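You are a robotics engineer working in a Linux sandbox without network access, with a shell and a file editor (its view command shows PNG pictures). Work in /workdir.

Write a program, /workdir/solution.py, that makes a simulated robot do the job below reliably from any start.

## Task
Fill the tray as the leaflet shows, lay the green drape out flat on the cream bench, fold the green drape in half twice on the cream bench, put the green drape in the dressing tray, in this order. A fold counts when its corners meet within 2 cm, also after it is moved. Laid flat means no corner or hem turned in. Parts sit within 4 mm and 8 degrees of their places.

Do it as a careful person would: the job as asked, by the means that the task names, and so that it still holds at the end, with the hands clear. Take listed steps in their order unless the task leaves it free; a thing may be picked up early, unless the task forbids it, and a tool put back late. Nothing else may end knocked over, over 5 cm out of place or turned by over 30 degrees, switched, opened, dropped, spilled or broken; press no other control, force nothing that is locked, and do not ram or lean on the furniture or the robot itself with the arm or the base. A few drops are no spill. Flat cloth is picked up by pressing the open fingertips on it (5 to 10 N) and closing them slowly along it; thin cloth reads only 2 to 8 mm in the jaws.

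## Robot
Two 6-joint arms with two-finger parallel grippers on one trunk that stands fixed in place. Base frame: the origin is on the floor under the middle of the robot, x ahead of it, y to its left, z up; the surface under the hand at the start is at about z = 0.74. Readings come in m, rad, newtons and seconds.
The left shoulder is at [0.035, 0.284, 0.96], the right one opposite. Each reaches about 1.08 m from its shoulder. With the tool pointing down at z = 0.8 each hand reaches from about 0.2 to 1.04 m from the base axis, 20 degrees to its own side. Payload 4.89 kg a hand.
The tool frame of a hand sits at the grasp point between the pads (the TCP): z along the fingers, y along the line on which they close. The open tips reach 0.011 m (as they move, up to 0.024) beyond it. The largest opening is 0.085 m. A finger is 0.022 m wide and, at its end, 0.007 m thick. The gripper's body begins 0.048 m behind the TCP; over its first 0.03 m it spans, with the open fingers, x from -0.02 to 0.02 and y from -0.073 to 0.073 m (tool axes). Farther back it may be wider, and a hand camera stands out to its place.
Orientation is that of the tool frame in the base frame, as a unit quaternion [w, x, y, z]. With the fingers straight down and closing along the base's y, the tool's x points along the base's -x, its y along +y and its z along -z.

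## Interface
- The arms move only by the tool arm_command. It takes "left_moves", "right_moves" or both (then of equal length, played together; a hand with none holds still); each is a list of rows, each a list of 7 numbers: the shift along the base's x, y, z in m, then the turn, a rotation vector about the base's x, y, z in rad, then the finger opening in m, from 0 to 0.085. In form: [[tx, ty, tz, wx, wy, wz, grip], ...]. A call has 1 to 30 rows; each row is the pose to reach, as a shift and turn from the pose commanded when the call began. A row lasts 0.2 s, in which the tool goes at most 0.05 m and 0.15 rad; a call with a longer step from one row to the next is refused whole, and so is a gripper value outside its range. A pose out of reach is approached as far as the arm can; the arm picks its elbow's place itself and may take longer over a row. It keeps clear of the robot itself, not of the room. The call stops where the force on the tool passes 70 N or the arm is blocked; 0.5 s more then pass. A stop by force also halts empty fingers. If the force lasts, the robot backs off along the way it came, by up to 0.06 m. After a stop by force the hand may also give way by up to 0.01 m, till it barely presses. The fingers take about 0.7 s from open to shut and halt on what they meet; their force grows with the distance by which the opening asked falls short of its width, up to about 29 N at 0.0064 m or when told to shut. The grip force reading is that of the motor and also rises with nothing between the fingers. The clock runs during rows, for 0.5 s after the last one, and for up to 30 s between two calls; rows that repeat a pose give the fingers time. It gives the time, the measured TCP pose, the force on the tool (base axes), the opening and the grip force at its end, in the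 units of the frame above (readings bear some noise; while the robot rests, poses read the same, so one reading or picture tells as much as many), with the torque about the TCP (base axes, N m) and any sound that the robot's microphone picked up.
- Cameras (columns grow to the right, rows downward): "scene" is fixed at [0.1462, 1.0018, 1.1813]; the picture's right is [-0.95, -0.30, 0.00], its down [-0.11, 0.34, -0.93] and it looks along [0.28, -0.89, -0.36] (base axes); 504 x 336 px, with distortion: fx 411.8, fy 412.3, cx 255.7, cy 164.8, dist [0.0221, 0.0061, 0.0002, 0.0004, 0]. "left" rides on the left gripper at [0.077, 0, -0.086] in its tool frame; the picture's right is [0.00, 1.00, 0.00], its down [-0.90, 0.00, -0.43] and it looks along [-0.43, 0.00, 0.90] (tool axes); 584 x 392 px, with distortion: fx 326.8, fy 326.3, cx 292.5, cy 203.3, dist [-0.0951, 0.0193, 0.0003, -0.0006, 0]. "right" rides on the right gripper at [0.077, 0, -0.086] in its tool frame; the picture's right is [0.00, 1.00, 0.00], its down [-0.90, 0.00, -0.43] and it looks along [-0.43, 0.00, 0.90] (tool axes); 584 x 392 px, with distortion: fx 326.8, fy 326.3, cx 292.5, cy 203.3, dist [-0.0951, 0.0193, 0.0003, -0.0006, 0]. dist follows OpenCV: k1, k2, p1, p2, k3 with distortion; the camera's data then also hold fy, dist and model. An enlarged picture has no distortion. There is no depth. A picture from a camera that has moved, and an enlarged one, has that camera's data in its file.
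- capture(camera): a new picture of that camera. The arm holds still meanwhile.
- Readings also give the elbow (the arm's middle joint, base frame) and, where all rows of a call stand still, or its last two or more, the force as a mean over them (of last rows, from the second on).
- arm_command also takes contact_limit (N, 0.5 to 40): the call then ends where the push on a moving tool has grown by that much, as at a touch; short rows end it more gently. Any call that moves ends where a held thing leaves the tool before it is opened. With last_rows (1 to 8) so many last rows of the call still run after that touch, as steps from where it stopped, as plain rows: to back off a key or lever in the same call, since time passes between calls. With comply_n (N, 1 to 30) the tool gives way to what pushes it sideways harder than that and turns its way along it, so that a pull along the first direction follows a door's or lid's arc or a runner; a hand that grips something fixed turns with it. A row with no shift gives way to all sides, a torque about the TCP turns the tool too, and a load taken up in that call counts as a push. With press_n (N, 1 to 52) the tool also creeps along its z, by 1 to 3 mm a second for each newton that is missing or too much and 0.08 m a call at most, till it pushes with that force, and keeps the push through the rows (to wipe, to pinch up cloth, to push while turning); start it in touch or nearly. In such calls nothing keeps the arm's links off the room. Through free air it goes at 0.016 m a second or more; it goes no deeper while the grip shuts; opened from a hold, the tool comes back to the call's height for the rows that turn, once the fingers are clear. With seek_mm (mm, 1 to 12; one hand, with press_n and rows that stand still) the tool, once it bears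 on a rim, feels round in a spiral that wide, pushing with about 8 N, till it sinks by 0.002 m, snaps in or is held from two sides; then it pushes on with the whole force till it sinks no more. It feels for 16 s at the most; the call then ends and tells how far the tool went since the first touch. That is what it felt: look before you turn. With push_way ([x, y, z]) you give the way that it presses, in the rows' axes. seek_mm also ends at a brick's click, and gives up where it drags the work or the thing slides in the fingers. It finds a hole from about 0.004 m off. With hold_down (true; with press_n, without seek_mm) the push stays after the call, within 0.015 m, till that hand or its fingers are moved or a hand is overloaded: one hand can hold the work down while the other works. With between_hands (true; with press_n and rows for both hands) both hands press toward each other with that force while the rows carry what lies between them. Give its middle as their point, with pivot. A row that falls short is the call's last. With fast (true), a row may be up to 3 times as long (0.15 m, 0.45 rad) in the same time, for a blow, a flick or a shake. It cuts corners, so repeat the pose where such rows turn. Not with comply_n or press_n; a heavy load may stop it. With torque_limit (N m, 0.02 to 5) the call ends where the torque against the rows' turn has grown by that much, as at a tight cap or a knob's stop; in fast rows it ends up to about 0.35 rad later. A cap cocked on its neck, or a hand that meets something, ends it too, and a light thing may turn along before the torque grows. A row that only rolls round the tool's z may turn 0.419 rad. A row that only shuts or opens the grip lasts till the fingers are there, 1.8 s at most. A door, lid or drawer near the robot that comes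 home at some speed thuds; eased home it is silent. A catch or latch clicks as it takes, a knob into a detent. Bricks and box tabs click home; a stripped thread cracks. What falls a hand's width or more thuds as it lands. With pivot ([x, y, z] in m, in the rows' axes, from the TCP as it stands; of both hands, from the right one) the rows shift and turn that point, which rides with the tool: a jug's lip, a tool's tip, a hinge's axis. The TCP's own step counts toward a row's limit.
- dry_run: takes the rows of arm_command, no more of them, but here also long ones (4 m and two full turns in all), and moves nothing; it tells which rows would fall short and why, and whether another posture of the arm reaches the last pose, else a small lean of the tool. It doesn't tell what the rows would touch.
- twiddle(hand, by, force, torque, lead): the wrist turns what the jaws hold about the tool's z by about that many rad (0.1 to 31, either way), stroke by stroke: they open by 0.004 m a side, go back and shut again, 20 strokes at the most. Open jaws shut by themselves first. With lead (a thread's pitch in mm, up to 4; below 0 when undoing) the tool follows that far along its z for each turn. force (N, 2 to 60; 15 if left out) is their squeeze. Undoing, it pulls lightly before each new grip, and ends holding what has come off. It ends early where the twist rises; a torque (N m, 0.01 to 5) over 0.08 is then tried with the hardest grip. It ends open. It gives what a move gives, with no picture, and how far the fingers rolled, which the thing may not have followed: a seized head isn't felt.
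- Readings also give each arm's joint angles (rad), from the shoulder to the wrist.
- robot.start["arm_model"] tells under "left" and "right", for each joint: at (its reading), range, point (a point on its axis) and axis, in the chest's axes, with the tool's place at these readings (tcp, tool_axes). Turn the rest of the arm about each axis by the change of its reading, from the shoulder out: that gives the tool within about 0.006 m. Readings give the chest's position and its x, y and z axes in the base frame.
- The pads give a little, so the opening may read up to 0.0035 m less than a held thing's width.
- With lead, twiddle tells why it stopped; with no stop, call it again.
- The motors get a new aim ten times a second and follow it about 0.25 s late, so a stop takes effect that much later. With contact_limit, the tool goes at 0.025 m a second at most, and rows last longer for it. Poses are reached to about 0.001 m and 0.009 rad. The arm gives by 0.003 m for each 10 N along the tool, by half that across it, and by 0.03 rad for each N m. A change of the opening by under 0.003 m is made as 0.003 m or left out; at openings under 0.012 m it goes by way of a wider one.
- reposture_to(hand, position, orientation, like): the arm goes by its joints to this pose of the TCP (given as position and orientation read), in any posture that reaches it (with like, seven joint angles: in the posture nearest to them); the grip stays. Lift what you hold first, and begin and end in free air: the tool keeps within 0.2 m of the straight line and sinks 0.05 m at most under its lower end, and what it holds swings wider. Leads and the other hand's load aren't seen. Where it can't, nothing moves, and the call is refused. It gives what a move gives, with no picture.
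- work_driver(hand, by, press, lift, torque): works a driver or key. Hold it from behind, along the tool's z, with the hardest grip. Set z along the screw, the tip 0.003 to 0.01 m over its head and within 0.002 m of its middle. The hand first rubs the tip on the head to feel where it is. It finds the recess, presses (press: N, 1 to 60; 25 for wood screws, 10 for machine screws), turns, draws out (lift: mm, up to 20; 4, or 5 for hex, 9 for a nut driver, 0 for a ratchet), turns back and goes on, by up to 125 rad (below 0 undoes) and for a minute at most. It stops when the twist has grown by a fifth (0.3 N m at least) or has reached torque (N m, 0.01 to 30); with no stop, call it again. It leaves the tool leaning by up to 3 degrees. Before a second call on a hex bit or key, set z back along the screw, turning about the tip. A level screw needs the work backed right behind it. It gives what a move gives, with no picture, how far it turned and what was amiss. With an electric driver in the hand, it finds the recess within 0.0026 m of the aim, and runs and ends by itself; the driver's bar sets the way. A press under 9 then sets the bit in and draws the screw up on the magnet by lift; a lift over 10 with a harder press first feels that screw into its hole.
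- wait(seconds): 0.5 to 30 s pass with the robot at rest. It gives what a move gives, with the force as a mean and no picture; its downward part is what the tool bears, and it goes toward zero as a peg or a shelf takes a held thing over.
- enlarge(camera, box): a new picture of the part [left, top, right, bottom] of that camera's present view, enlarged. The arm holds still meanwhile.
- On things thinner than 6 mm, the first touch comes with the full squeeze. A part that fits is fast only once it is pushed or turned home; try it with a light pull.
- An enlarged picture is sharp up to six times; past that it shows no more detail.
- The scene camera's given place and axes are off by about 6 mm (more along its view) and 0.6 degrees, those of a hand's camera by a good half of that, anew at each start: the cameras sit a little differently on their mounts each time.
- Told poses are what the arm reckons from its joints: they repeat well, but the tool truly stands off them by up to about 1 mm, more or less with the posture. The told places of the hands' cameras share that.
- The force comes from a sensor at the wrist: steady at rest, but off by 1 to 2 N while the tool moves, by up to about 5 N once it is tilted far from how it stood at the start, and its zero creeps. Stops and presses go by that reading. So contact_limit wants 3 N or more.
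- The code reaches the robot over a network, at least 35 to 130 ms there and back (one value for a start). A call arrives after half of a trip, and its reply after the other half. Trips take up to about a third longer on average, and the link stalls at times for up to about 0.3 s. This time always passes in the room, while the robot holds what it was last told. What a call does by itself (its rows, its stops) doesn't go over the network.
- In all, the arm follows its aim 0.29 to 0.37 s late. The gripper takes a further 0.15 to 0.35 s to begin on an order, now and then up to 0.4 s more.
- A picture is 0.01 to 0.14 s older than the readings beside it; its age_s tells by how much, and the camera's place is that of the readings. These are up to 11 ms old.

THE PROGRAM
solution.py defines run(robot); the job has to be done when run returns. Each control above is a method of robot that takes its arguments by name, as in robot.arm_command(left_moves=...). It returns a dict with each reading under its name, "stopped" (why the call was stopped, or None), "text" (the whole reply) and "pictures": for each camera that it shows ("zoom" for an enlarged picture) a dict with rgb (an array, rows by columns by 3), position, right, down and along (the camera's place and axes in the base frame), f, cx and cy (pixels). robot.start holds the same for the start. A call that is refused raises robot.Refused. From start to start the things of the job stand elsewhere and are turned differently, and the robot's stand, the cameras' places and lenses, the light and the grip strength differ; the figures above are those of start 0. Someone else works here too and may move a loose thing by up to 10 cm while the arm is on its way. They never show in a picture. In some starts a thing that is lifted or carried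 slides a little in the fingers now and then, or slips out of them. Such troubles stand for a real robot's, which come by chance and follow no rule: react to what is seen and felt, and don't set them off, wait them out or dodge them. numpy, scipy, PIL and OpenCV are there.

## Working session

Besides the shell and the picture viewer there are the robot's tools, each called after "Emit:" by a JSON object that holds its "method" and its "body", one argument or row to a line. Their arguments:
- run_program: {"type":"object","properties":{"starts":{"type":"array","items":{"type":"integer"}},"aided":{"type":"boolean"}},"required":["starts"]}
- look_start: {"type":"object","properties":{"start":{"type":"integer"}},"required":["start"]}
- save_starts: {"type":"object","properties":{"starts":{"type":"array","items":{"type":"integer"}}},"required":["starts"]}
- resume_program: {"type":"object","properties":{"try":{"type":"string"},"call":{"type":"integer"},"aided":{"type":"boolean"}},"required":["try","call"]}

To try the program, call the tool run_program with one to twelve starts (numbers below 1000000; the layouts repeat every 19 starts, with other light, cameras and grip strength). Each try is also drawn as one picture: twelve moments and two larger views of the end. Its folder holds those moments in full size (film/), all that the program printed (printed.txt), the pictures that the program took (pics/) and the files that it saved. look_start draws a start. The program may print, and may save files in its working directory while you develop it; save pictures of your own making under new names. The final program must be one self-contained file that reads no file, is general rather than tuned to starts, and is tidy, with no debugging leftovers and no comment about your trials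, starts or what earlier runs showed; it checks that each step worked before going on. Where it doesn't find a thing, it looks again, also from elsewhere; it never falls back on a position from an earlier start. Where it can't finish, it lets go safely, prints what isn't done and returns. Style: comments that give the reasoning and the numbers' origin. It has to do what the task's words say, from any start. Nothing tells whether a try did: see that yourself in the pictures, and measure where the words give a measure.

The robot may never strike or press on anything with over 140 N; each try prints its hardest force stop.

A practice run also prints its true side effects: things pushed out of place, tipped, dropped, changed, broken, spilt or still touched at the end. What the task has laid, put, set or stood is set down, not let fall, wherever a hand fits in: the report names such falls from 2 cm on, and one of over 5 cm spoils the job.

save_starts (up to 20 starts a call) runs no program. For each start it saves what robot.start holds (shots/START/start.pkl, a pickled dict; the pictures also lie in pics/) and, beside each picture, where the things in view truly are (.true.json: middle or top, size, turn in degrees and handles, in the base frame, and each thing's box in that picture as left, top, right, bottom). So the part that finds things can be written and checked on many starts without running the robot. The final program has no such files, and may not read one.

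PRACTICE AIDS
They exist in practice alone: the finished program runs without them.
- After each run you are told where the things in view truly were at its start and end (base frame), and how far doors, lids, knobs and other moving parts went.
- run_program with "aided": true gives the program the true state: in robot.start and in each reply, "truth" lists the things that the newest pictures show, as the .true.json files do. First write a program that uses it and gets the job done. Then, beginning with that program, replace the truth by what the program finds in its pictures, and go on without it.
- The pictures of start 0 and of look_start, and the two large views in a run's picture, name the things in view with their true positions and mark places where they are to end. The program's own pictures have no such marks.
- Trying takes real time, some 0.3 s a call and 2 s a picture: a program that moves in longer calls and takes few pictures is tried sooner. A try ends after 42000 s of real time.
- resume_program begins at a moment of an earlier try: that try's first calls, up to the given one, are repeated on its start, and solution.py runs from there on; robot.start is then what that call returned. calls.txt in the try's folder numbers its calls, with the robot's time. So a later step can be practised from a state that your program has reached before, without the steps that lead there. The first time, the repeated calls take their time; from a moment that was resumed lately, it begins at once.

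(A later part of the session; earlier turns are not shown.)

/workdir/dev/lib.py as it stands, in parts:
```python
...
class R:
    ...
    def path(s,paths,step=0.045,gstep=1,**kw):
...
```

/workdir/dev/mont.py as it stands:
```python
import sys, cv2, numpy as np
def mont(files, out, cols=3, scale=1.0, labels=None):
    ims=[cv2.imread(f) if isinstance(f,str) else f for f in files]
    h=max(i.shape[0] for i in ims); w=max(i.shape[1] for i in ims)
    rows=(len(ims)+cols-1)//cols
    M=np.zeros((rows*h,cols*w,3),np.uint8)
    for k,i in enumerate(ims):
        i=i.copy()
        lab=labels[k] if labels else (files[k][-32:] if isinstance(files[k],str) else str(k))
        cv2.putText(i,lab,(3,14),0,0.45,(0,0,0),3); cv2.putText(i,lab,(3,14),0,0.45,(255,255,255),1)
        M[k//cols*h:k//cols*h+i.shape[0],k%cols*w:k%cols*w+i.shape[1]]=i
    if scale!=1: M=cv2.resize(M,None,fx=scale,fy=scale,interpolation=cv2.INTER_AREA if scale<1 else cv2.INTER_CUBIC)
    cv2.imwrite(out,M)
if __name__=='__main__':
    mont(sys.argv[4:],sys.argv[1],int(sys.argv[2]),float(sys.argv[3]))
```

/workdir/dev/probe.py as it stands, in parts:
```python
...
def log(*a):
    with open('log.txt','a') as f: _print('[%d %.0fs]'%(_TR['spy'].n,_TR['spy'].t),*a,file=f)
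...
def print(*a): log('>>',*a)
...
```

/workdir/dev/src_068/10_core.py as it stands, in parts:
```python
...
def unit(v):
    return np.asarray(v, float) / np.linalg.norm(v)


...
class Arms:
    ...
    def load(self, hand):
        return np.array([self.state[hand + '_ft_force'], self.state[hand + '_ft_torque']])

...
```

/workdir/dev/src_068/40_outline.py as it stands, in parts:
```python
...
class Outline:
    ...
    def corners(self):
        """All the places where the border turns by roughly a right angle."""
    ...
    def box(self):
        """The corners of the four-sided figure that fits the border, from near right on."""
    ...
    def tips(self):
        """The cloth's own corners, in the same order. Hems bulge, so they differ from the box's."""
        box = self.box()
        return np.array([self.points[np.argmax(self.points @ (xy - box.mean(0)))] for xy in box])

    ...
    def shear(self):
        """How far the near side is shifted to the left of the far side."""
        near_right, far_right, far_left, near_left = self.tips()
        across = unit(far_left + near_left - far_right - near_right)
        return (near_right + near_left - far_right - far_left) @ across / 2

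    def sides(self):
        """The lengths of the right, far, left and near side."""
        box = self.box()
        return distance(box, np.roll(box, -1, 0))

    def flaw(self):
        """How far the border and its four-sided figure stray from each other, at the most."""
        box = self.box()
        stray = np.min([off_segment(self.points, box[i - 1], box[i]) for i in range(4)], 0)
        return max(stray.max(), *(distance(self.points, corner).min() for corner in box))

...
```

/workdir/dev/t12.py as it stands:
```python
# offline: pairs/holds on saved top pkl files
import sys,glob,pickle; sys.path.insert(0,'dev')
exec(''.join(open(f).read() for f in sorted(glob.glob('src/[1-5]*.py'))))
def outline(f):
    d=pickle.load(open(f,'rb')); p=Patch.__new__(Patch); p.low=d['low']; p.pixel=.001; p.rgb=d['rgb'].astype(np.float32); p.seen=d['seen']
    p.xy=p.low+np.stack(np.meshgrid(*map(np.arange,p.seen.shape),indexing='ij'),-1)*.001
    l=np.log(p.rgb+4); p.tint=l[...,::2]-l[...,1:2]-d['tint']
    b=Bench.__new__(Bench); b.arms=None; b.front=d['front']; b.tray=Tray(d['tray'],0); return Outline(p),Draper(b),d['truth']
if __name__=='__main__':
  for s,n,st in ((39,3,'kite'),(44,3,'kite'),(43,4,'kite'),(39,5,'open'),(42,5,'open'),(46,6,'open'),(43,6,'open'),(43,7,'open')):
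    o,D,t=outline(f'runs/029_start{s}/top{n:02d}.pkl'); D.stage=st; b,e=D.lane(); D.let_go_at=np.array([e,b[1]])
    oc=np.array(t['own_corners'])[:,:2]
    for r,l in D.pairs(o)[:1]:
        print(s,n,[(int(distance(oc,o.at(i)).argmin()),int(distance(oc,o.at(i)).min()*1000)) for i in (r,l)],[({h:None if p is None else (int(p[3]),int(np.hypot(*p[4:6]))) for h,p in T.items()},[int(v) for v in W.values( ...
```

```bash
cd /workdir && cat dev/t30.py; python3 dev/t30.py '068*' | cut -c1-220;  python3 dev/t30.py '066*' | cut -c1-220
```

```text
exec(open('dev/t12.py').read().split("if __name__")[0])
import re
f=lambda v:str(np.round(np.array(v)*1000).astype(int).tolist()).replace(' ','')
for r in sorted(glob.glob('runs/'+sys.argv[1])):
    L=open(r+'/log.txt').read(); parts=re.split(r'\] VIEW ',L)[1:]
    V={int(p.split()[0]):(p.split()[1],p) for p in parts}
    for n,(st,p) in V.items():
        if st=='halved' and V[n-1][0]!='halved' and V.get(n+1,'x')[0]=='quartered':
            o,D,t=outline(f'{r}/top{n:02d}.pkl'); c0=np.array(outline(f'{r}/top{n-1:02d}.pkl')[2]['own_corners']); c=np.array(t['own_corners'])
            idx=np.argsort(c0[:,1]); R=sorted(idx[:2],key=lambda i:c0[i,0]); Lf=sorted(idx[2:],key=lambda i:c0[i,0]); order=[R[1],R[0],Lf[0],Lf[1]]
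            near,far=o.middle_line(0,3,1,2); c=c[order]
            m=re.search(r'TRACK fold_along hung (\[\[.*?\]\]) (\[.*?\]) (\[\[.*\]\])',p); h=np.array(eval(m[1]))[order]; tips=np.array(eval(m[3]))
            q=np.array(outline(f'{r}/top{n+1:02d}.pkl')[2]['own_corners'])[order]
            print(r[-3:],'aim-T',f(near[1]-(c[1,1]+c[2,1])/2),'aim-B',f(near[1]-(c[0,1]+c[3,1])/2),'inset T',f(near[0]+.024-(c[1,0]+c[2,0])/2),'len T',f(c[2,1]-c[1,1]),m[2],'hung',f(h-tips[1]),'quar x',f(q[:,0]-q[1,0]),'flat z',f(c0[order,2]-.74),order)
160 aim-T -3 aim-B 0 inset T 17 len T 392 [3.6, 3.2] hung [[26,-10,-183],[46,-2,-159],[6,-9,-174],[15,-14,-180]] quar x [-20,0,-17,-20] flat z [2,9,1,1] [np.int64(2), np.int64(3), np.int64(0), np.int64(1)]
160 aim-T -5 aim-B 0 inset T 13 len T 395 [3.2, 3.6] hung [[-5,-25,-179],[4,-43,-163],[-6,-15,-170],[-9,-29,-177]] quar x [-18,0,-15,-17] flat z [1,1,1,2] [np.int64(1), np.int64(0), np.int64(3), np.int64(2)]
161 aim-T 3 aim-B 1 inset T 20 len T 394 [4.9, 3.2] hung [[-10,12,-186],[-6,-17,-179],[-28,-14,-175],[-17,-12,-183]] quar x [-16,0,-6,-10] flat z [1,1,5,1] [np.int64(1), np.int64(2), np.int64(3), np.int64(0)]
163 aim-T -1 aim-B -2 inset T 21 len T 393 [3.2, 4.5] hung [[-20,6,-181],[-8,-1,-176],[-35,8,-172],[-31,3,-178]] quar x [-7,0,-4,-6] flat z [1,1,1,1] [np.int64(3), np.int64(0), np.int64(1), np.int64(2)]
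170 aim-T 3 aim-B -1 inset T 19 len T 393 [3.3, 4.0] hung [[7,-9,-181],[6,-27,-174],[-27,-12,-164],[-8,-18,-182]] quar x [-8,0,-2,-10] flat z [8,1,1,8] [np.int64(3), np.int64(0), np.int64(1), np.int64(2)]
174 aim-T 0 aim-B 8 inset T 16 len T 389 [4.0, 3.6] hung [[3,-28,-179],[24,5,-154],[-19,-28,-172],[-12,-14,-166]] quar x [-26,0,-26,-27] flat z [1,1,2,1] [np.int64(0), np.int64(1), np.int64(2), np.int64(3)]
177 aim-T 0 aim-B 3 inset T 17 len T 392 [3.5, 4.9] hung [[24,-36,-168],[45,-20,-158],[6,-42,-162],[18,-34,-168]] quar x [-8,0,-11,-10] flat z [2,15,6,1] [np.int64(2), np.int64(3), np.int64(0), np.int64(1)]
178 aim-T 1 aim-B 1 inset T 18 len T 394 [4.4, 4.7] hung [[14,-19,-183],[27,0,-174],[2,-16,-177],[4,-16,-179]] quar x [-126,0,-125,-127] flat z [1,1,1,1] [np.int64(2), np.int64(3), np.int64(0), np.int64(1)]
178 aim-T 1 aim-B 0 inset T 18 len T 396 [5.1, 6.8] hung [[3,-20,-179],[13,-27,-175],[-21,-11,-174],[-9,-30,-179]] quar x [-6,0,-6,-7] flat z [1,1,1,1] [np.int64(1), np.int64(2), np.int64(3), np.int64(0)]
148 aim-T 4 aim-B -1 inset T 15 len T 394 [4.3, 4.7] hung [[24,-18,-181],[28,-27,-178],[-6,-40,-162],[12,-28,-180]] quar x [-4,0,3,-4] flat z [2,1,14,1] [np.int64(1), np.int64(2), np.int64(3), np.int64(0)]
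150 aim-T 2 aim-B 0 inset T 20 len T 395 [4.3, 4.3] hung [[25,-28,-177],[33,-28,-175],[21,-30,-165],[20,-28,-176]] quar x [-4,0,0,-3] flat z [1,2,2,1] [np.int64(1), np.int64(0), np.int64(3), np.int64(2)]
151 aim-T -1 aim-B 4 inset T 19 len T 396 [3.5, 4.0] hung [[-9,-21,-182],[8,-23,-162],[-19,-23,-175],[-22,-15,-178]] quar x [-16,0,-15,-15] flat z [1,1,1,1] [np.int64(0), np.int64(1), np.int64(2), np.int64(3)]
152 aim-T 2 aim-B -1 inset T 16 len T 392 [3.6, 4.5] hung [[2,-14,-183],[-1,-23,-176],[-17,-28,-161],[-7,-24,-179]] quar x [-6,0,3,-5] flat z [1,1,3,5] [np.int64(3), np.int64(2), np.int64(1), np.int64(0)]
154 aim-T 2 aim-B 0 inset T 22 len T 395 [3.6, 4.1] hung [[31,-17,-177],[31,-29,-175],[9,-26,-166],[16,-29,-179]] quar x [-3,0,-1,-5] flat z [1,1,1,5] [np.int64(3), np.int64(0), np.int64(1), np.int64(2)]
154 aim-T 5 aim-B 1 inset T 21 len T 391 [3.2, 4.1] hung [[10,-28,-183],[14,-29,-177],[-1,-33,-169],[4,-35,-182]] quar x [-10,0,-3,-9] flat z [1,1,6,1] [np.int64(1), np.int64(0), np.int64(3), np.int64(2)]
155 aim-T 3 aim-B -4 inset T 18 len T 393 [4.1, 3.5] hung [[32,-22,-168],[42,-29,-161],[13,-24,-161],[10,-20,-175]] quar x [-6,0,-11,-19] flat z [1,1,2,1] [np.int64(1), np.int64(2), np.int64(3), np.int64(0)]
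156 aim-T 1 aim-B -2 inset T 17 len T 395 [3.6, 4.3] hung [[24,-26,-176],[27,-26,-175],[4,-16,-171],[15,-22,-180]] quar x [-8,0,-4,-9] flat z [6,1,1,4] [np.int64(3), np.int64(0), np.int64(1), np.int64(2)]
158 aim-T 3 aim-B 0 inset T 21 len T 393 [4.0, 4.0] hung [[-16,-21,-175],[-1,-35,-168],[-32,3,-167],[-16,-6,-176]] quar x [-11,0,-11,-13] flat z [1,1,3,11] [np.int64(1), np.int64(2), np.int64(3), np.int64(0)]
159 aim-T 3 aim-B -1 inset T 15 len T 388 [4.0, 4.8] hung [[14,-21,-179],[10,-26,-178],[-13,-8,-171],[-6,-24,-181]] quar x [-98,0,-85,-97] flat z [1,1,14,1] [np.int64(1), np.int64(2), np.int64(3), np.int64(0)]
```

```bash
cd /workdir && for f in runs/06[68]*/log.txt runs/051*/log.txt runs/032*/log.txt runs/031*/log.txt; do grep -v "press\|not possible\|dry" $f | grep -B3 ">> Trying again: the load slipped" | grep -A3 "pinch" | cut -c1-170 | sed "s/^/${f:5:12} /" | grep -v ">>"; done | head -70; sed -n '/def lay_by_two/,/return False/p' dev/src_066/50_drape.py | grep -n lead
```

```text
066_start149 [402 771s] pinch kite {'left': (1.7, 1, [-12.0, -0.0]), 'right': (3.6, 1, [13.0, 1.0])}
066_start149 [403 776s] STOP stopped in row 21 (left hand): the held thing left the tool; the commanded pose is now the measured one 0.0 0.0032
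066_start152 [127 188s] pinch heap {'left': (1.7, 57, [-1.0, 1.0])}
066_start152 [128 194s] STOP stopped in row 28 (left hand): the held thing left the tool; the commanded pose is now the measured one 0.0 0.0851
066_start157 [346 624s] pinch heap {'left': (1.9, 27, [-0.0, 1.0])}
066_start157 [347 629s] STOP stopped in row 23 (left hand): the held thing left the tool; the commanded pose is now the measured one 0.0 0.0828
066_start159 [165 286s] pinch open {'left': (6.0, -93, [-3.0, -30.0]), 'right': (2.4, -90, [0.0, -0.0])}
066_start159 [166 287s] STOP stopped in row 3 (left hand): the held thing left the tool; the commanded pose is now the measured one 0.0 0.0024
068_start161 [393 745s] pinch heap {'left': (1.9, 45, [0.0, 0.0])}
068_start161 [394 750s] STOP stopped in row 19 (left hand): the held thing left the tool; the commanded pose is now the measured one 0.0 0.0853
068_start164 [233 412s] pinch heap {'left': (2.0, -22, [0.0, -0.0])}
068_start164 [234 416s] STOP stopped in row 12 (left hand): the held thing left the tool; the commanded pose is now the measured one 0.0 0.0832
068_start166 [485 915s] pinch open {'left': (2.3, -83, [2.0, -21.0]), 'right': (3.2, -87, [-0.0, 0.0])}
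068_start166 [486 920s] STOP stopped in row 22 (left hand): the held thing left the tool; the commanded pose is now the measured one 0.0 0.0023
051_start112 [461 939s] pinch open {'right': (4.6, -90, [1.0, 0.0]), 'left': (2.8, -83, [-0.0, -0.0])}
051_start112 [464 948s] STOP stopped in row 9 (left hand): the held thing left the tool; the commanded pose is now the measured one 0.0007 0.0028
051_start120 [625 1178s] pinch kite {'right': (1.7, -32, [20.0, -9.0]), 'left': (6.7, -32, [-19.0, 12.0])}
051_start120 [627 1180s] STOP stopped in row 3 (right hand): the held thing left the tool; the commanded pose is now the measured one 0.0065 0.0
032_start100 [126 228s] pinch kite {'right': (1.7, 39, [9.0, 8.0]), 'left': (3.3, -75, [2.0, -12.0])}
032_start100 [127 233s] STOP stopped in row 20 (right hand): the held thing left the tool; the commanded pose is now the measured one 0.0023 0.0
032_start100 --
032_start100 --
032_start100 [564 1129s] pinch open {'right': (2.0, 31, [0.0, 0.0]), 'left': (3.3, -28, [21.0, -12.0])}
032_start100 [565 1133s] STOP stopped in row 21 (right hand): the held thing left the tool; the commanded pose is now the measured one 0.0033 0.0
032_start102 [131 223s] pinch kite {'right': (2.9, 57, [7.0, 11.0]), 'left': (2.9, -113, [-7.0, -10.0])}
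032_start102 [132 225s] STOP stopped in row 9 (right hand): the held thing left the tool; the commanded pose is now the measured one 0.0029 0.0005
17:                    self.draw_on(hung, end, 0.011, -aside, lead=0.003)sed: -e expression #1, char 18: unknown option to 's'
sed: -e expression #1, char 18: unknown option to 's'
sed: -e expression #1, char 18: unknown option to 's'
sed: -e expression #1, char 18: unknown option to 's'
sed: -e expression #1, char 18: unknown option to 's'
sed: -e expression #1, char 18: unknown option to 's'
sed: -e expression #1, char 18: unknown option to 's'
sed: -e expression #1, char 18: unknown option to 's'
sed: -e expression #1, char 18: unknown option to 's'
sed: -e expression #1, char 18: unknown option to 's'
sed: -e expression #1, char 18: unknown option to 's'
sed: -e expression #1, char 18: unknown option to 's'
sed: -e expression #1, char 18: unknown option to 's'
sed: -e expression #1, char 18: unknown option to 's'
sed: -e expression #1, char 18: unknown option to 's'
sed: -e expression #1, char 18: unknown option to 's'
sed: -e expression #1, char 18: unknown option to 's'
```

```bash
cd /workdir && python3 dev/mont.py out/m.png 6 0.85 $(ls runs/068_start166/top*.png | sed -n 11,19p) $(ls runs/068_start172/top*.png | sed -n '6,11p;24,29p') $(ls runs/068_start178/top*.png | sed -n 10,12p)
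```

```text
(no output)
```

View /workdir/out/m.png

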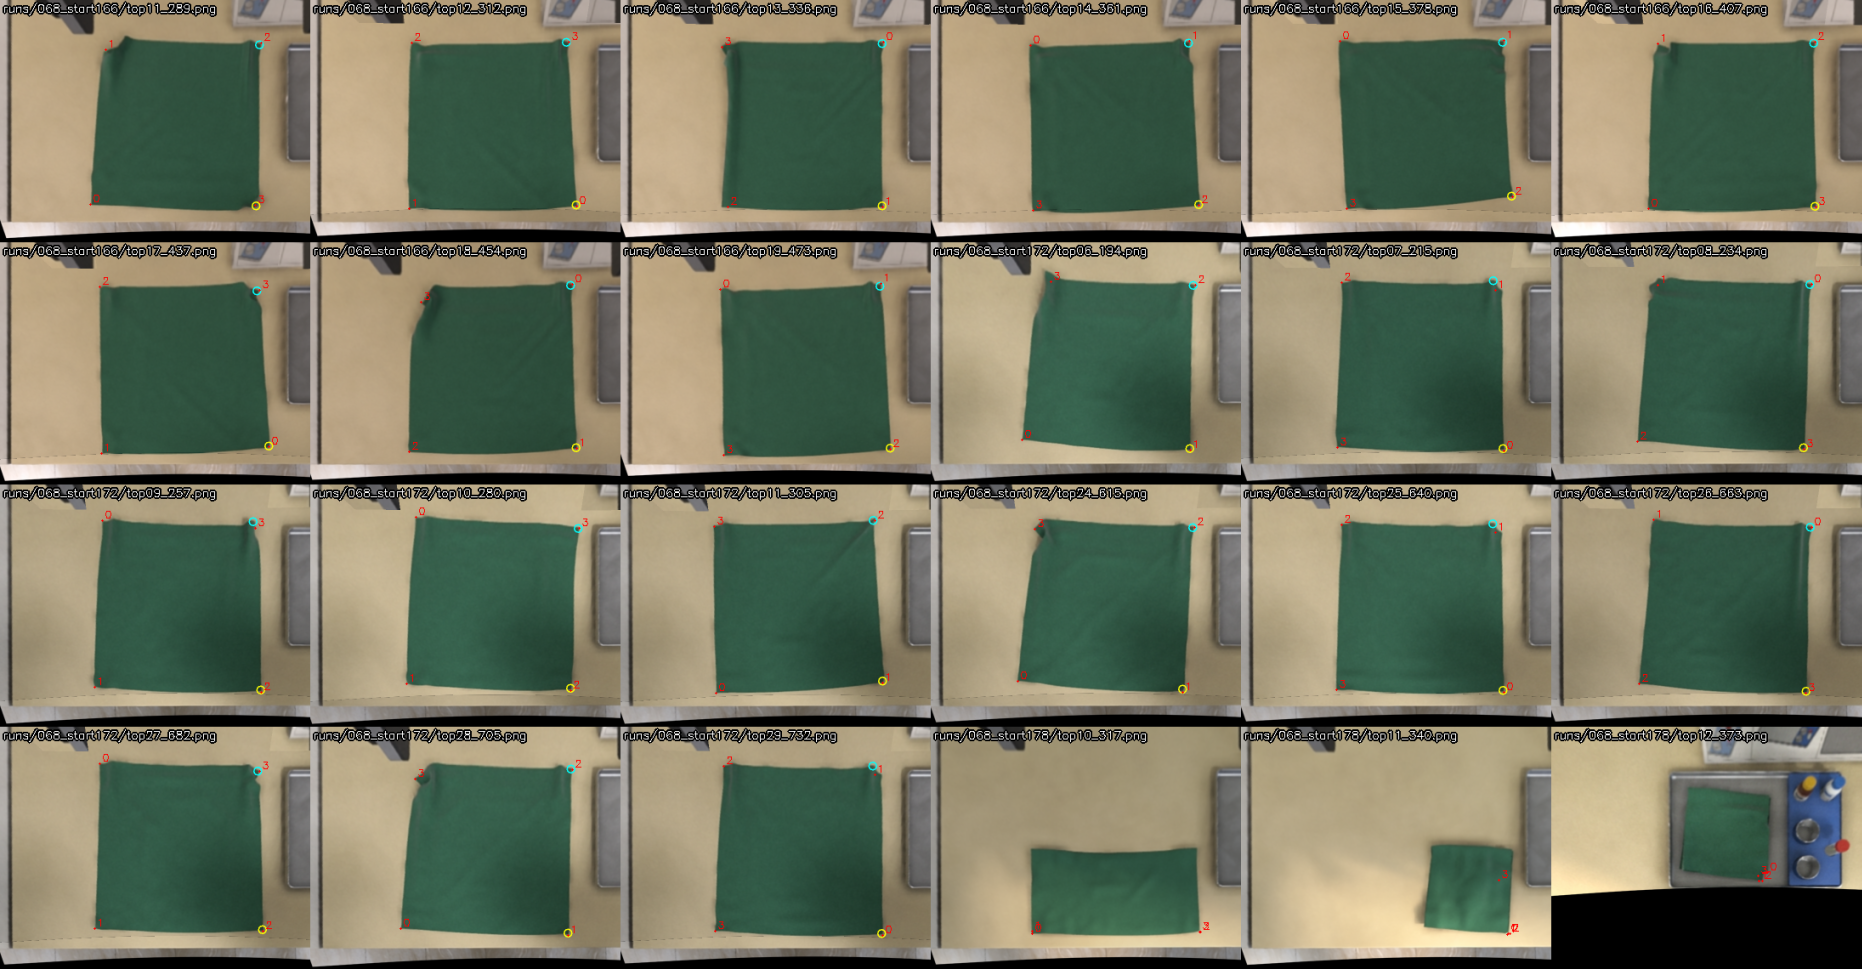

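```bash
cd /workdir && cat > dev/t38.py <<'EOF'
exec(open('dev/t12.py').read().rsplit("if __name__",1)[0])
R=pickle.load(open('out/corners.pkl','rb'))
import re,os
out=[]
for d in sorted(glob.glob('runs/0*')):
    if not os.path.exists(d+'/log.txt') or not os.path.exists(d+'/top03.pkl') or int(d[5:8])<31: continue
    L=open(d+'/log.txt').read(); V={int(m[1]):(m[2],float(m[3])) for m in re.finditer(r'VIEW (\d+) (\w+) area ([\d.]+)',L)}
    for n,(st,a) in V.items():
        if st!='open' or a<.94: continue
        o,D,t=outline(f'{d}/top{n:02d}.pkl')
        if not t: continue
        c0=np.array(t['own_corners']); idx=np.argsort(c0[:,1]); Rr=sorted(idx[:2],key=lambda i:c0[i,0]); Lf=sorted(idx[2:],key=lambda i:c0[i,0])
        Rn,Rf,Ln,Lf=Rr[0],Rr[1],Lf[0],Lf[1]; b=o.box(); ac=unit(b[2]+b[3]-b[1]-b[0])
        e=dict(f=f'{d[5:]}/{n}',par=int(Rn%2),s=o.shear()*1000,sb=(b[0]+b[3]-b[1]-b[2])@ac/2*1000,flaw=o.flaw()*1000,sides=o.sides()*1000,tips=o.tips(),box=b,c0=c0[[Rn,Rf,Lf,Ln]],prev=V[n-1],tb=None)
        if V.get(n+1,'x')[0]=='halved':
            t=outline(f'{d}/top{n+1:02d}.pkl')[2]
            if t: c=np.array(t['own_corners']); e['tb']=1000*np.array([c[Rn]-c[Rf],c[Ln]-c[Lf]])
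        out.append(e)
pickle.dump(out,open('out/flat.pkl','wb'))
EOF
python3 dev/t38.py; cat > dev/t39.py <<'EOF'
import pickle,numpy as np
F=pickle.load(open('out/flat.pkl','rb')); print(len(F))
for p in (0,1):
    E=[e for e in F if e['par']==p]; G=[e for e in E if e['flaw']<11.5 and e['sides'][1]>366]
    print('par',p,len(E),'neat',len(G),'s',np.percentile([e['s'] for e in G],[5,25,50,75,95]).round(1),'sb',np.percentile([e['sb'] for e in G],[5,25,50,75,95]).round(1))
    H=[e for e in E if e['tb'] is not None]
    for k in ('s','sb'):
        x=np.array([e[k] for e in H]); y=np.array([e['tb'][:,1].mean() for e in H]); c=np.polyfit(x,y,1); print('  ',k,len(H),c.round(2),np.std(y-np.polyval(c,x)).round(1),y.mean().round(1))
    print('  ',' '.join('%.0f/%.0f:%.0f'%(e['s'],e['sb'],e['tb'][:,1].mean()) for e in sorted(H,key=lambda e:e['s'])))
EOF
python3 dev/t39.py
```

```text
202
par 0 103 neat 73 s [-7.6 -4.7 -1.7  0.4  3.9] sb [-6.  -3.  -0.9  2.1  4.5]
   s 46 [ 0.82 -2.7 ] 3.0 -3.6
   sb 46 [ 0.31 -3.32] 3.5 -3.6
   -7/-4:-4 -6/-5:-14 -5/1:-12 -5/-6:-8 -5/1:-13 -4/-1:-6 -4/-3:-5 -4/-2:-6 -3/0:-4 -3/-4:-3 -2/-5:-4 -2/-4:-5 -2/4:-2 -2/-5:-3 -2/-2:-4 -2/-1:-3 -2/-1:-4 -2/-1:-7 -2/-4:-8 -1/3:-3 -1/-8:-4 -1/-2:-3 -1/-1:-2 -1/-1:-3 -1/2:-5 -1/-2:2 -1/-4:-2 -1/-1:-4 -1/-3:-3 -0/2:-4 0/-2:-6 0/-1:7 0/2:-2 0/-3:-5 1/3:-2 1/-4:-2 1/0:-1 1/0:-4 1/2:0 1/3:-4 2/-0:-4 3/6:4 3/1:-4 3/2:-1 3/2:-4 4/5:-3
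par 1 99 neat 48 s [ 0.9  3.3  5.1  7.2 11.1] sb [-4.4 -0.5  1.   2.7  5.4]
   s 29 [0.8 0.3] 13.6 3.4
   sb 29 [0.61 3.24] 13.6 3.4
   -2/-5:-9 1/-3:3 1/-2:0 1/3:2 2/3:2 3/1:4 3/-4:-6 3/-0:3 3/-6:4 3/-1:1 3/2:3 3/2:4 3/1:3 4/-0:6 4/0:5 4/1:4 4/-1:3 5/1:70 5/1:-15 5/-0:5 5/1:3 5/-4:1 5/-1:7 6/3:-12 6/3:6 6/1:1 6/3:-11 7/3:8 9/6:8
```

```bash
cd /workdir && R=runs/068_start; python3 dev/mont.py out/m.png 6 0.85 ${R}160/top10* ${R}161/top10* ${R}163/top08* ${R}174/top11* ${R}178/top08* ${R}168/top29* ${R}164/top19* ${R}164/top20* ${R}168/top12* ${R}168/top13* ${R}176/top11* ${R}176/top13* 2>&1 | tail -1; ls ${R}160/top10*
```

```text
AttributeError: 'NoneType' object has no attribute 'shape'
runs/068_start160/top10.pkl
runs/068_start160/top10_304.png
```

```bash
cd /workdir && R=runs/068_start; python3 dev/mont.py out/m.png 6 0.85 ${R}160/top10_* ${R}161/top10_* ${R}163/top08_* ${R}174/top11_* ${R}178/top08_* ${R}168/top29_* ${R}164/top19_* ${R}164/top20_* ${R}168/top12_* ${R}168/top13_* ${R}176/top11_* ${R}176/top13_* ; for b in 031 032 051 066 068; do echo -n "$b: "; for f in runs/$b*/log.txt; do grep -m1 "pinch heap" $f | grep -o "'left': ([0-9.]*" | cut -c10- | tr '\n' ' '; grep -m1 "VIEW . kite" $f | grep -o "area [0-9.]*" | cut -c7- | tr '\n' ','; done; echo; done
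```

```text
031: 2.4 .40,2.9 .39,2.4 .46,1.6 .47,2.5 .25,12.4 .47,1.1 .47,2.1 .42,2.0 .46,1.6 .38,
032: 2.3 .45,2.5 .55,3.1 .46,2.5 .39,2.4 .53,9.2 .49,2.0 .44,2.3 .45,2.4 .50,1.9 .49,
051: 9.2 .44,2.3 .40,2.8 .37,2.2 .40,0.0 .43,2.4 .43,2.5 .48,1.9 .45,7.6 .45,2.4 .45,2.4 .53,2.7 .40,
066: 2.2 .44,2.1 .46,1.6 .33,1.5 .39,0.0 .49,2.4 .34,2.0 .42,3.5 .38,2.0 .49,1.9 .45,2.4 .40,2.4 .48,
068: 2.4 .48,0.0 .47,2.0 .52,1.5 .23,2.0 .43,2.0 .42,0.0 .35,2.6 .38,2.1 .49,2.0 .39,3.2 .42,2.1 .46,
```

View /workdir/out/m.png

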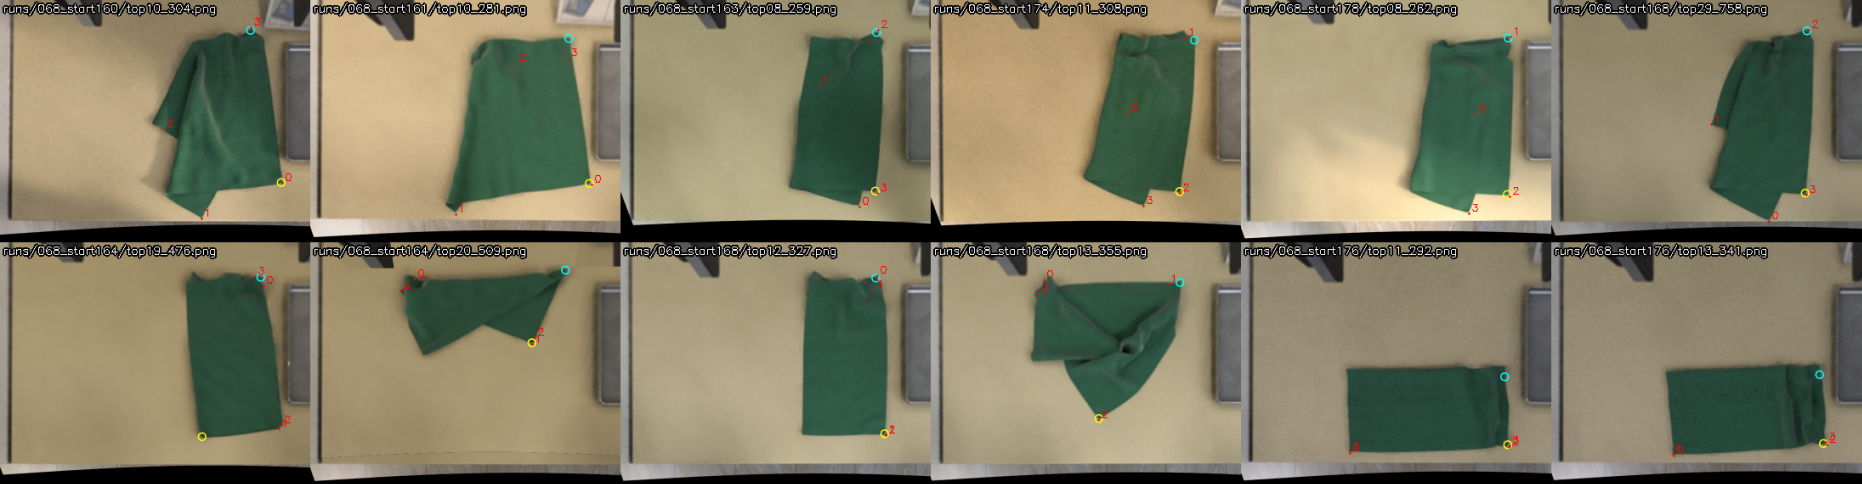

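```bash
cd /workdir && grep -v "press" runs/068_start168/log.txt | sed -n '/VIEW 13 /,/VIEW 14 /p' | cut -c1-230; grep -v "press" runs/068_start164/log.txt | sed -n '/VIEW 19 /,/VIEW 21 /p' | cut -c1-230; for f in runs/068*/log.txt; do echo -n "$(grep -c 'not possible' $f) "; done; echo; grep -h " dry " runs/068*/log.txt | sed 's/.*dry //; s/[0-9]\+/N/g' | sort | uniq -c | sort -rn | head
```

```text
[355 697s] VIEW 13 open area 0.51 sides [310, 348, 309, 290] flaw 124 shear 33.2 ('open', 0.52, 'dist', [35, 292, 304, 327, 353, 360])
[356 697s] dry right hand would fall short: row 4, 5, 6, 7, 8 (row 4: joint 6 at its end (1 is at the shoulder); short by 0.039 m and 0.157 rad; 
[356 697s]   not possible {'right': [0.63, 0.23, 0.76, -146.97, -0.0, -0.0], 'left': [0.9, 0.07, 0.76, -96.17, -0.64, -5.97]}
[357 697s] dry right hand would fall short: row 4, 5, 6, 7, 8 (row 4: joint 6 at its end (1 is at the shoulder); short by 0.039 m and 0.157 rad; 
[357 697s]   not possible {'right': [0.63, 0.23, 0.76, -146.97, -0.0, -0.0], 'left': [0.9, 0.08, 0.76, -45.34, 2.11, -2.13]}
[358 697s] dry left hand would fall short: row 5 (row 5: the arm would meet the other arm; short by 0.039 m and 0.0 rad; another posture of the a
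[358 697s]   not possible {'right': [0.64, 0.24, 0.76, -11.87, 0.0, -0.0], 'left': [0.9, 0.07, 0.76, -96.17, -0.64, -5.97]}
[359 697s] dry left hand would fall short: row 5, 6 (row 5: the arm would meet the other arm; short by 0.035 m and 0.0 rad; another posture of th
[359 697s]   not possible {'right': [0.64, 0.24, 0.76, -11.87, 0.0, -0.0], 'left': [0.9, 0.08, 0.76, -45.34, 2.11, -2.13]}
[360 697s] dry right hand would fall short: row 4, 5, 9, 10 (row 4: joint 6 at its end (1 is at the shoulder); short by 0.035 m and 0.192 rad; an
[360 697s]   not possible {'right': [0.64, 0.24, 0.76, -191.87, -0.0, 0.0], 'left': [0.9, 0.07, 0.76, -96.17, -0.64, -5.97]}
[361 697s] dry right hand would fall short: row 4, 5, 9, 10 (row 4: joint 6 at its end (1 is at the shoulder); short by 0.035 m and 0.192 rad; an
[361 697s]   not possible {'right': [0.64, 0.24, 0.76, -191.87, -0.0, 0.0], 'left': [0.9, 0.08, 0.76, -45.34, 2.11, -2.13]}
[375 721s] pinch heap {'left': (2.4, -11, [0.0, 0.0])}
[378 729s] clearance 31.1 34.0
[387 749s] VIEW 14 kite area 0.44 sides [160, 563, 267, 346] flaw 88 shear -0.9 ('open', 0.44, 'dist', [43, 251, 277, 281, 300, 551])
[476 924s] VIEW 19 open area 0.47 sides [362, 186, 379, 203] flaw 12 shear -17.8 ('open', 0.46, 'dist', [9, 29, 331, 337, 355, 361])
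[477 924s] dry right hand would fall short: row 4, 5, 6, 7, 8 (row 4: joint 6 at its end (1 is at the shoulder); short by 0.1 m and 0.611 rad; an
[477 924s]   not possible {'right': [0.52, 0.14, 0.76, -176.38, -0.0, -0.0], 'left': [0.85, 0.04, 0.76, -78.96, 0.0, -0.0]}
[478 924s] dry right hand would fall short: row 4, 5, 6, 7, 8 (row 4: joint 6 at its end (1 is at the shoulder); short by 0.1 m and 0.611 rad; an
[478 924s]   not possible {'right': [0.52, 0.14, 0.76, -176.38, -0.0, -0.0], 'left': [0.86, 0.05, 0.76, -36.93, 0.0, -0.0]}
[497 956s] pinch open {'left': (4.8, -78, [0.0, 0.0]), 'right': (2.9, -38, [-1.0, -1.0])}
[509 987s] VIEW 20 open area 0.31 sides [185, 382, 159, 261] flaw 47 shear 29.6 ('open', 0.31, 'dist', [17, 43, 313, 315, 333, 333])
[510 987s] dry left hand would fall short: row 3 (row 3: the arm would meet the other arm; short by 0.071 m and 0.332 rad; another posture of the
[510 987s]   not possible {'right': [0.77, 0.12, 0.76, -113.61, -0.0, -0.0], 'left': [0.88, 0.07, 0.76, -119.07, -0.0, -0.0]}
[511 987s] dry left hand would fall short: row 3 (row 3: the arm would meet the other arm; short by 0.071 m and 0.14 rad; another posture of the 
[511 987s]   not possible {'right': [0.77, 0.12, 0.76, -113.61, -0.0, -0.0], 'left': [0.88, 0.07, 0.76, -49.97, 0.0, -0.0]}
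[512 987s] dry left hand would fall short: row 3 (row 3: the arm would meet the other arm; short by 0.07 m and 0.314 rad; another posture of the 
[512 987s]   not possible {'right': [0.76, 0.14, 0.76, 21.88, 0.0, 0.0], 'left': [0.88, 0.07, 0.76, -119.07, -0.0, -0.0]}
[513 987s] dry left hand would fall short: row 2 (row 2: the arm would meet the other arm; short by 0.069 m and 0.122 rad; another posture of the
[513 987s]   not possible {'right': [0.76, 0.14, 0.76, 21.88, 0.0, 0.0], 'left': [0.88, 0.07, 0.76, -49.97, 0.0, -0.0]}
[514 987s] dry left hand would fall short: row 4, 8 (row 4: the arm would meet the other arm; short by 0.079 m and 0.367 rad; another posture of 
[514 987s]   not possible {'right': [0.76, 0.14, 0.76, -158.12, -0.0, -0.0], 'left': [0.88, 0.07, 0.76, -119.07, -0.0, -0.0]}
[515 987s] dry left hand would fall short: row 4, 8 (row 4: the arm would meet the other arm; short by 0.08 m and 0.157 rad; another posture of t
[515 987s]   not possible {'right': [0.76, 0.14, 0.76, -158.12, -0.0, -0.0], 'left': [0.88, 0.07, 0.76, -49.97, 0.0, -0.0]}
[523 1002s] STOP stopped in row 11 (left hand): the held thing left the tool; the commanded pose is now the measured one 0.004 0.0851
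[525 1004s] pinch heap {'left': (2.4, 21, [0.0, -1.0])}
[528 1013s] clearance 165.4 169.0
[535 1031s] VIEW 21 kite area 0.24 sides [117, 368, 129, 322] flaw 40 shear -6.9 ('open', 0.26, 'dist', [9, 77, 366, 369, 376, 379])
0 0 0 17 1 12 4 11 0 10 0 1 
     14 left hand would fall short: row N (row N: the arm would meet the other arm; short by N.N m and N.N rad; another posture of the
      7 right hand would fall short: row N, N, N, N, N (row N: joint N at its end (N is at the shoulder); short by N.N m and N.N rad; 
      2 right hand would fall short: row N, N, N, N, N, N (row N: joint N at its end (N is at the shoulder); short by N.N m and N.N ra
      2 right hand would fall short: row N, N, N, N, N (row N: joint N at its end (N is at the shoulder); short by N.N m and N.N rad; an
      2 right hand would fall short: row N, N, N, N (row N: joint N at its end (N is at the shoulder); short by N.N m and N.N rad; an
      2 right hand would fall short: row N (row N: the arm would meet the other arm; short by N.N m and N.N rad; another posture of the 
      2 left hand would fall short: row N, N (row N: the arm would meet the other arm; short by N.N m and N.N rad; another posture of th
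      2 left hand would fall short: row N, N (row N: the arm would meet the other arm; short by N.N m and N.N rad; another posture of t
      2 left hand would fall short: row N, N (row N: the arm would meet the other arm; short by N.N m and N.N rad; another posture of 
      2 left hand would fall short: row N (row N: the arm would meet the other arm; short by N.N m and N.N rad; another posture of the a
```

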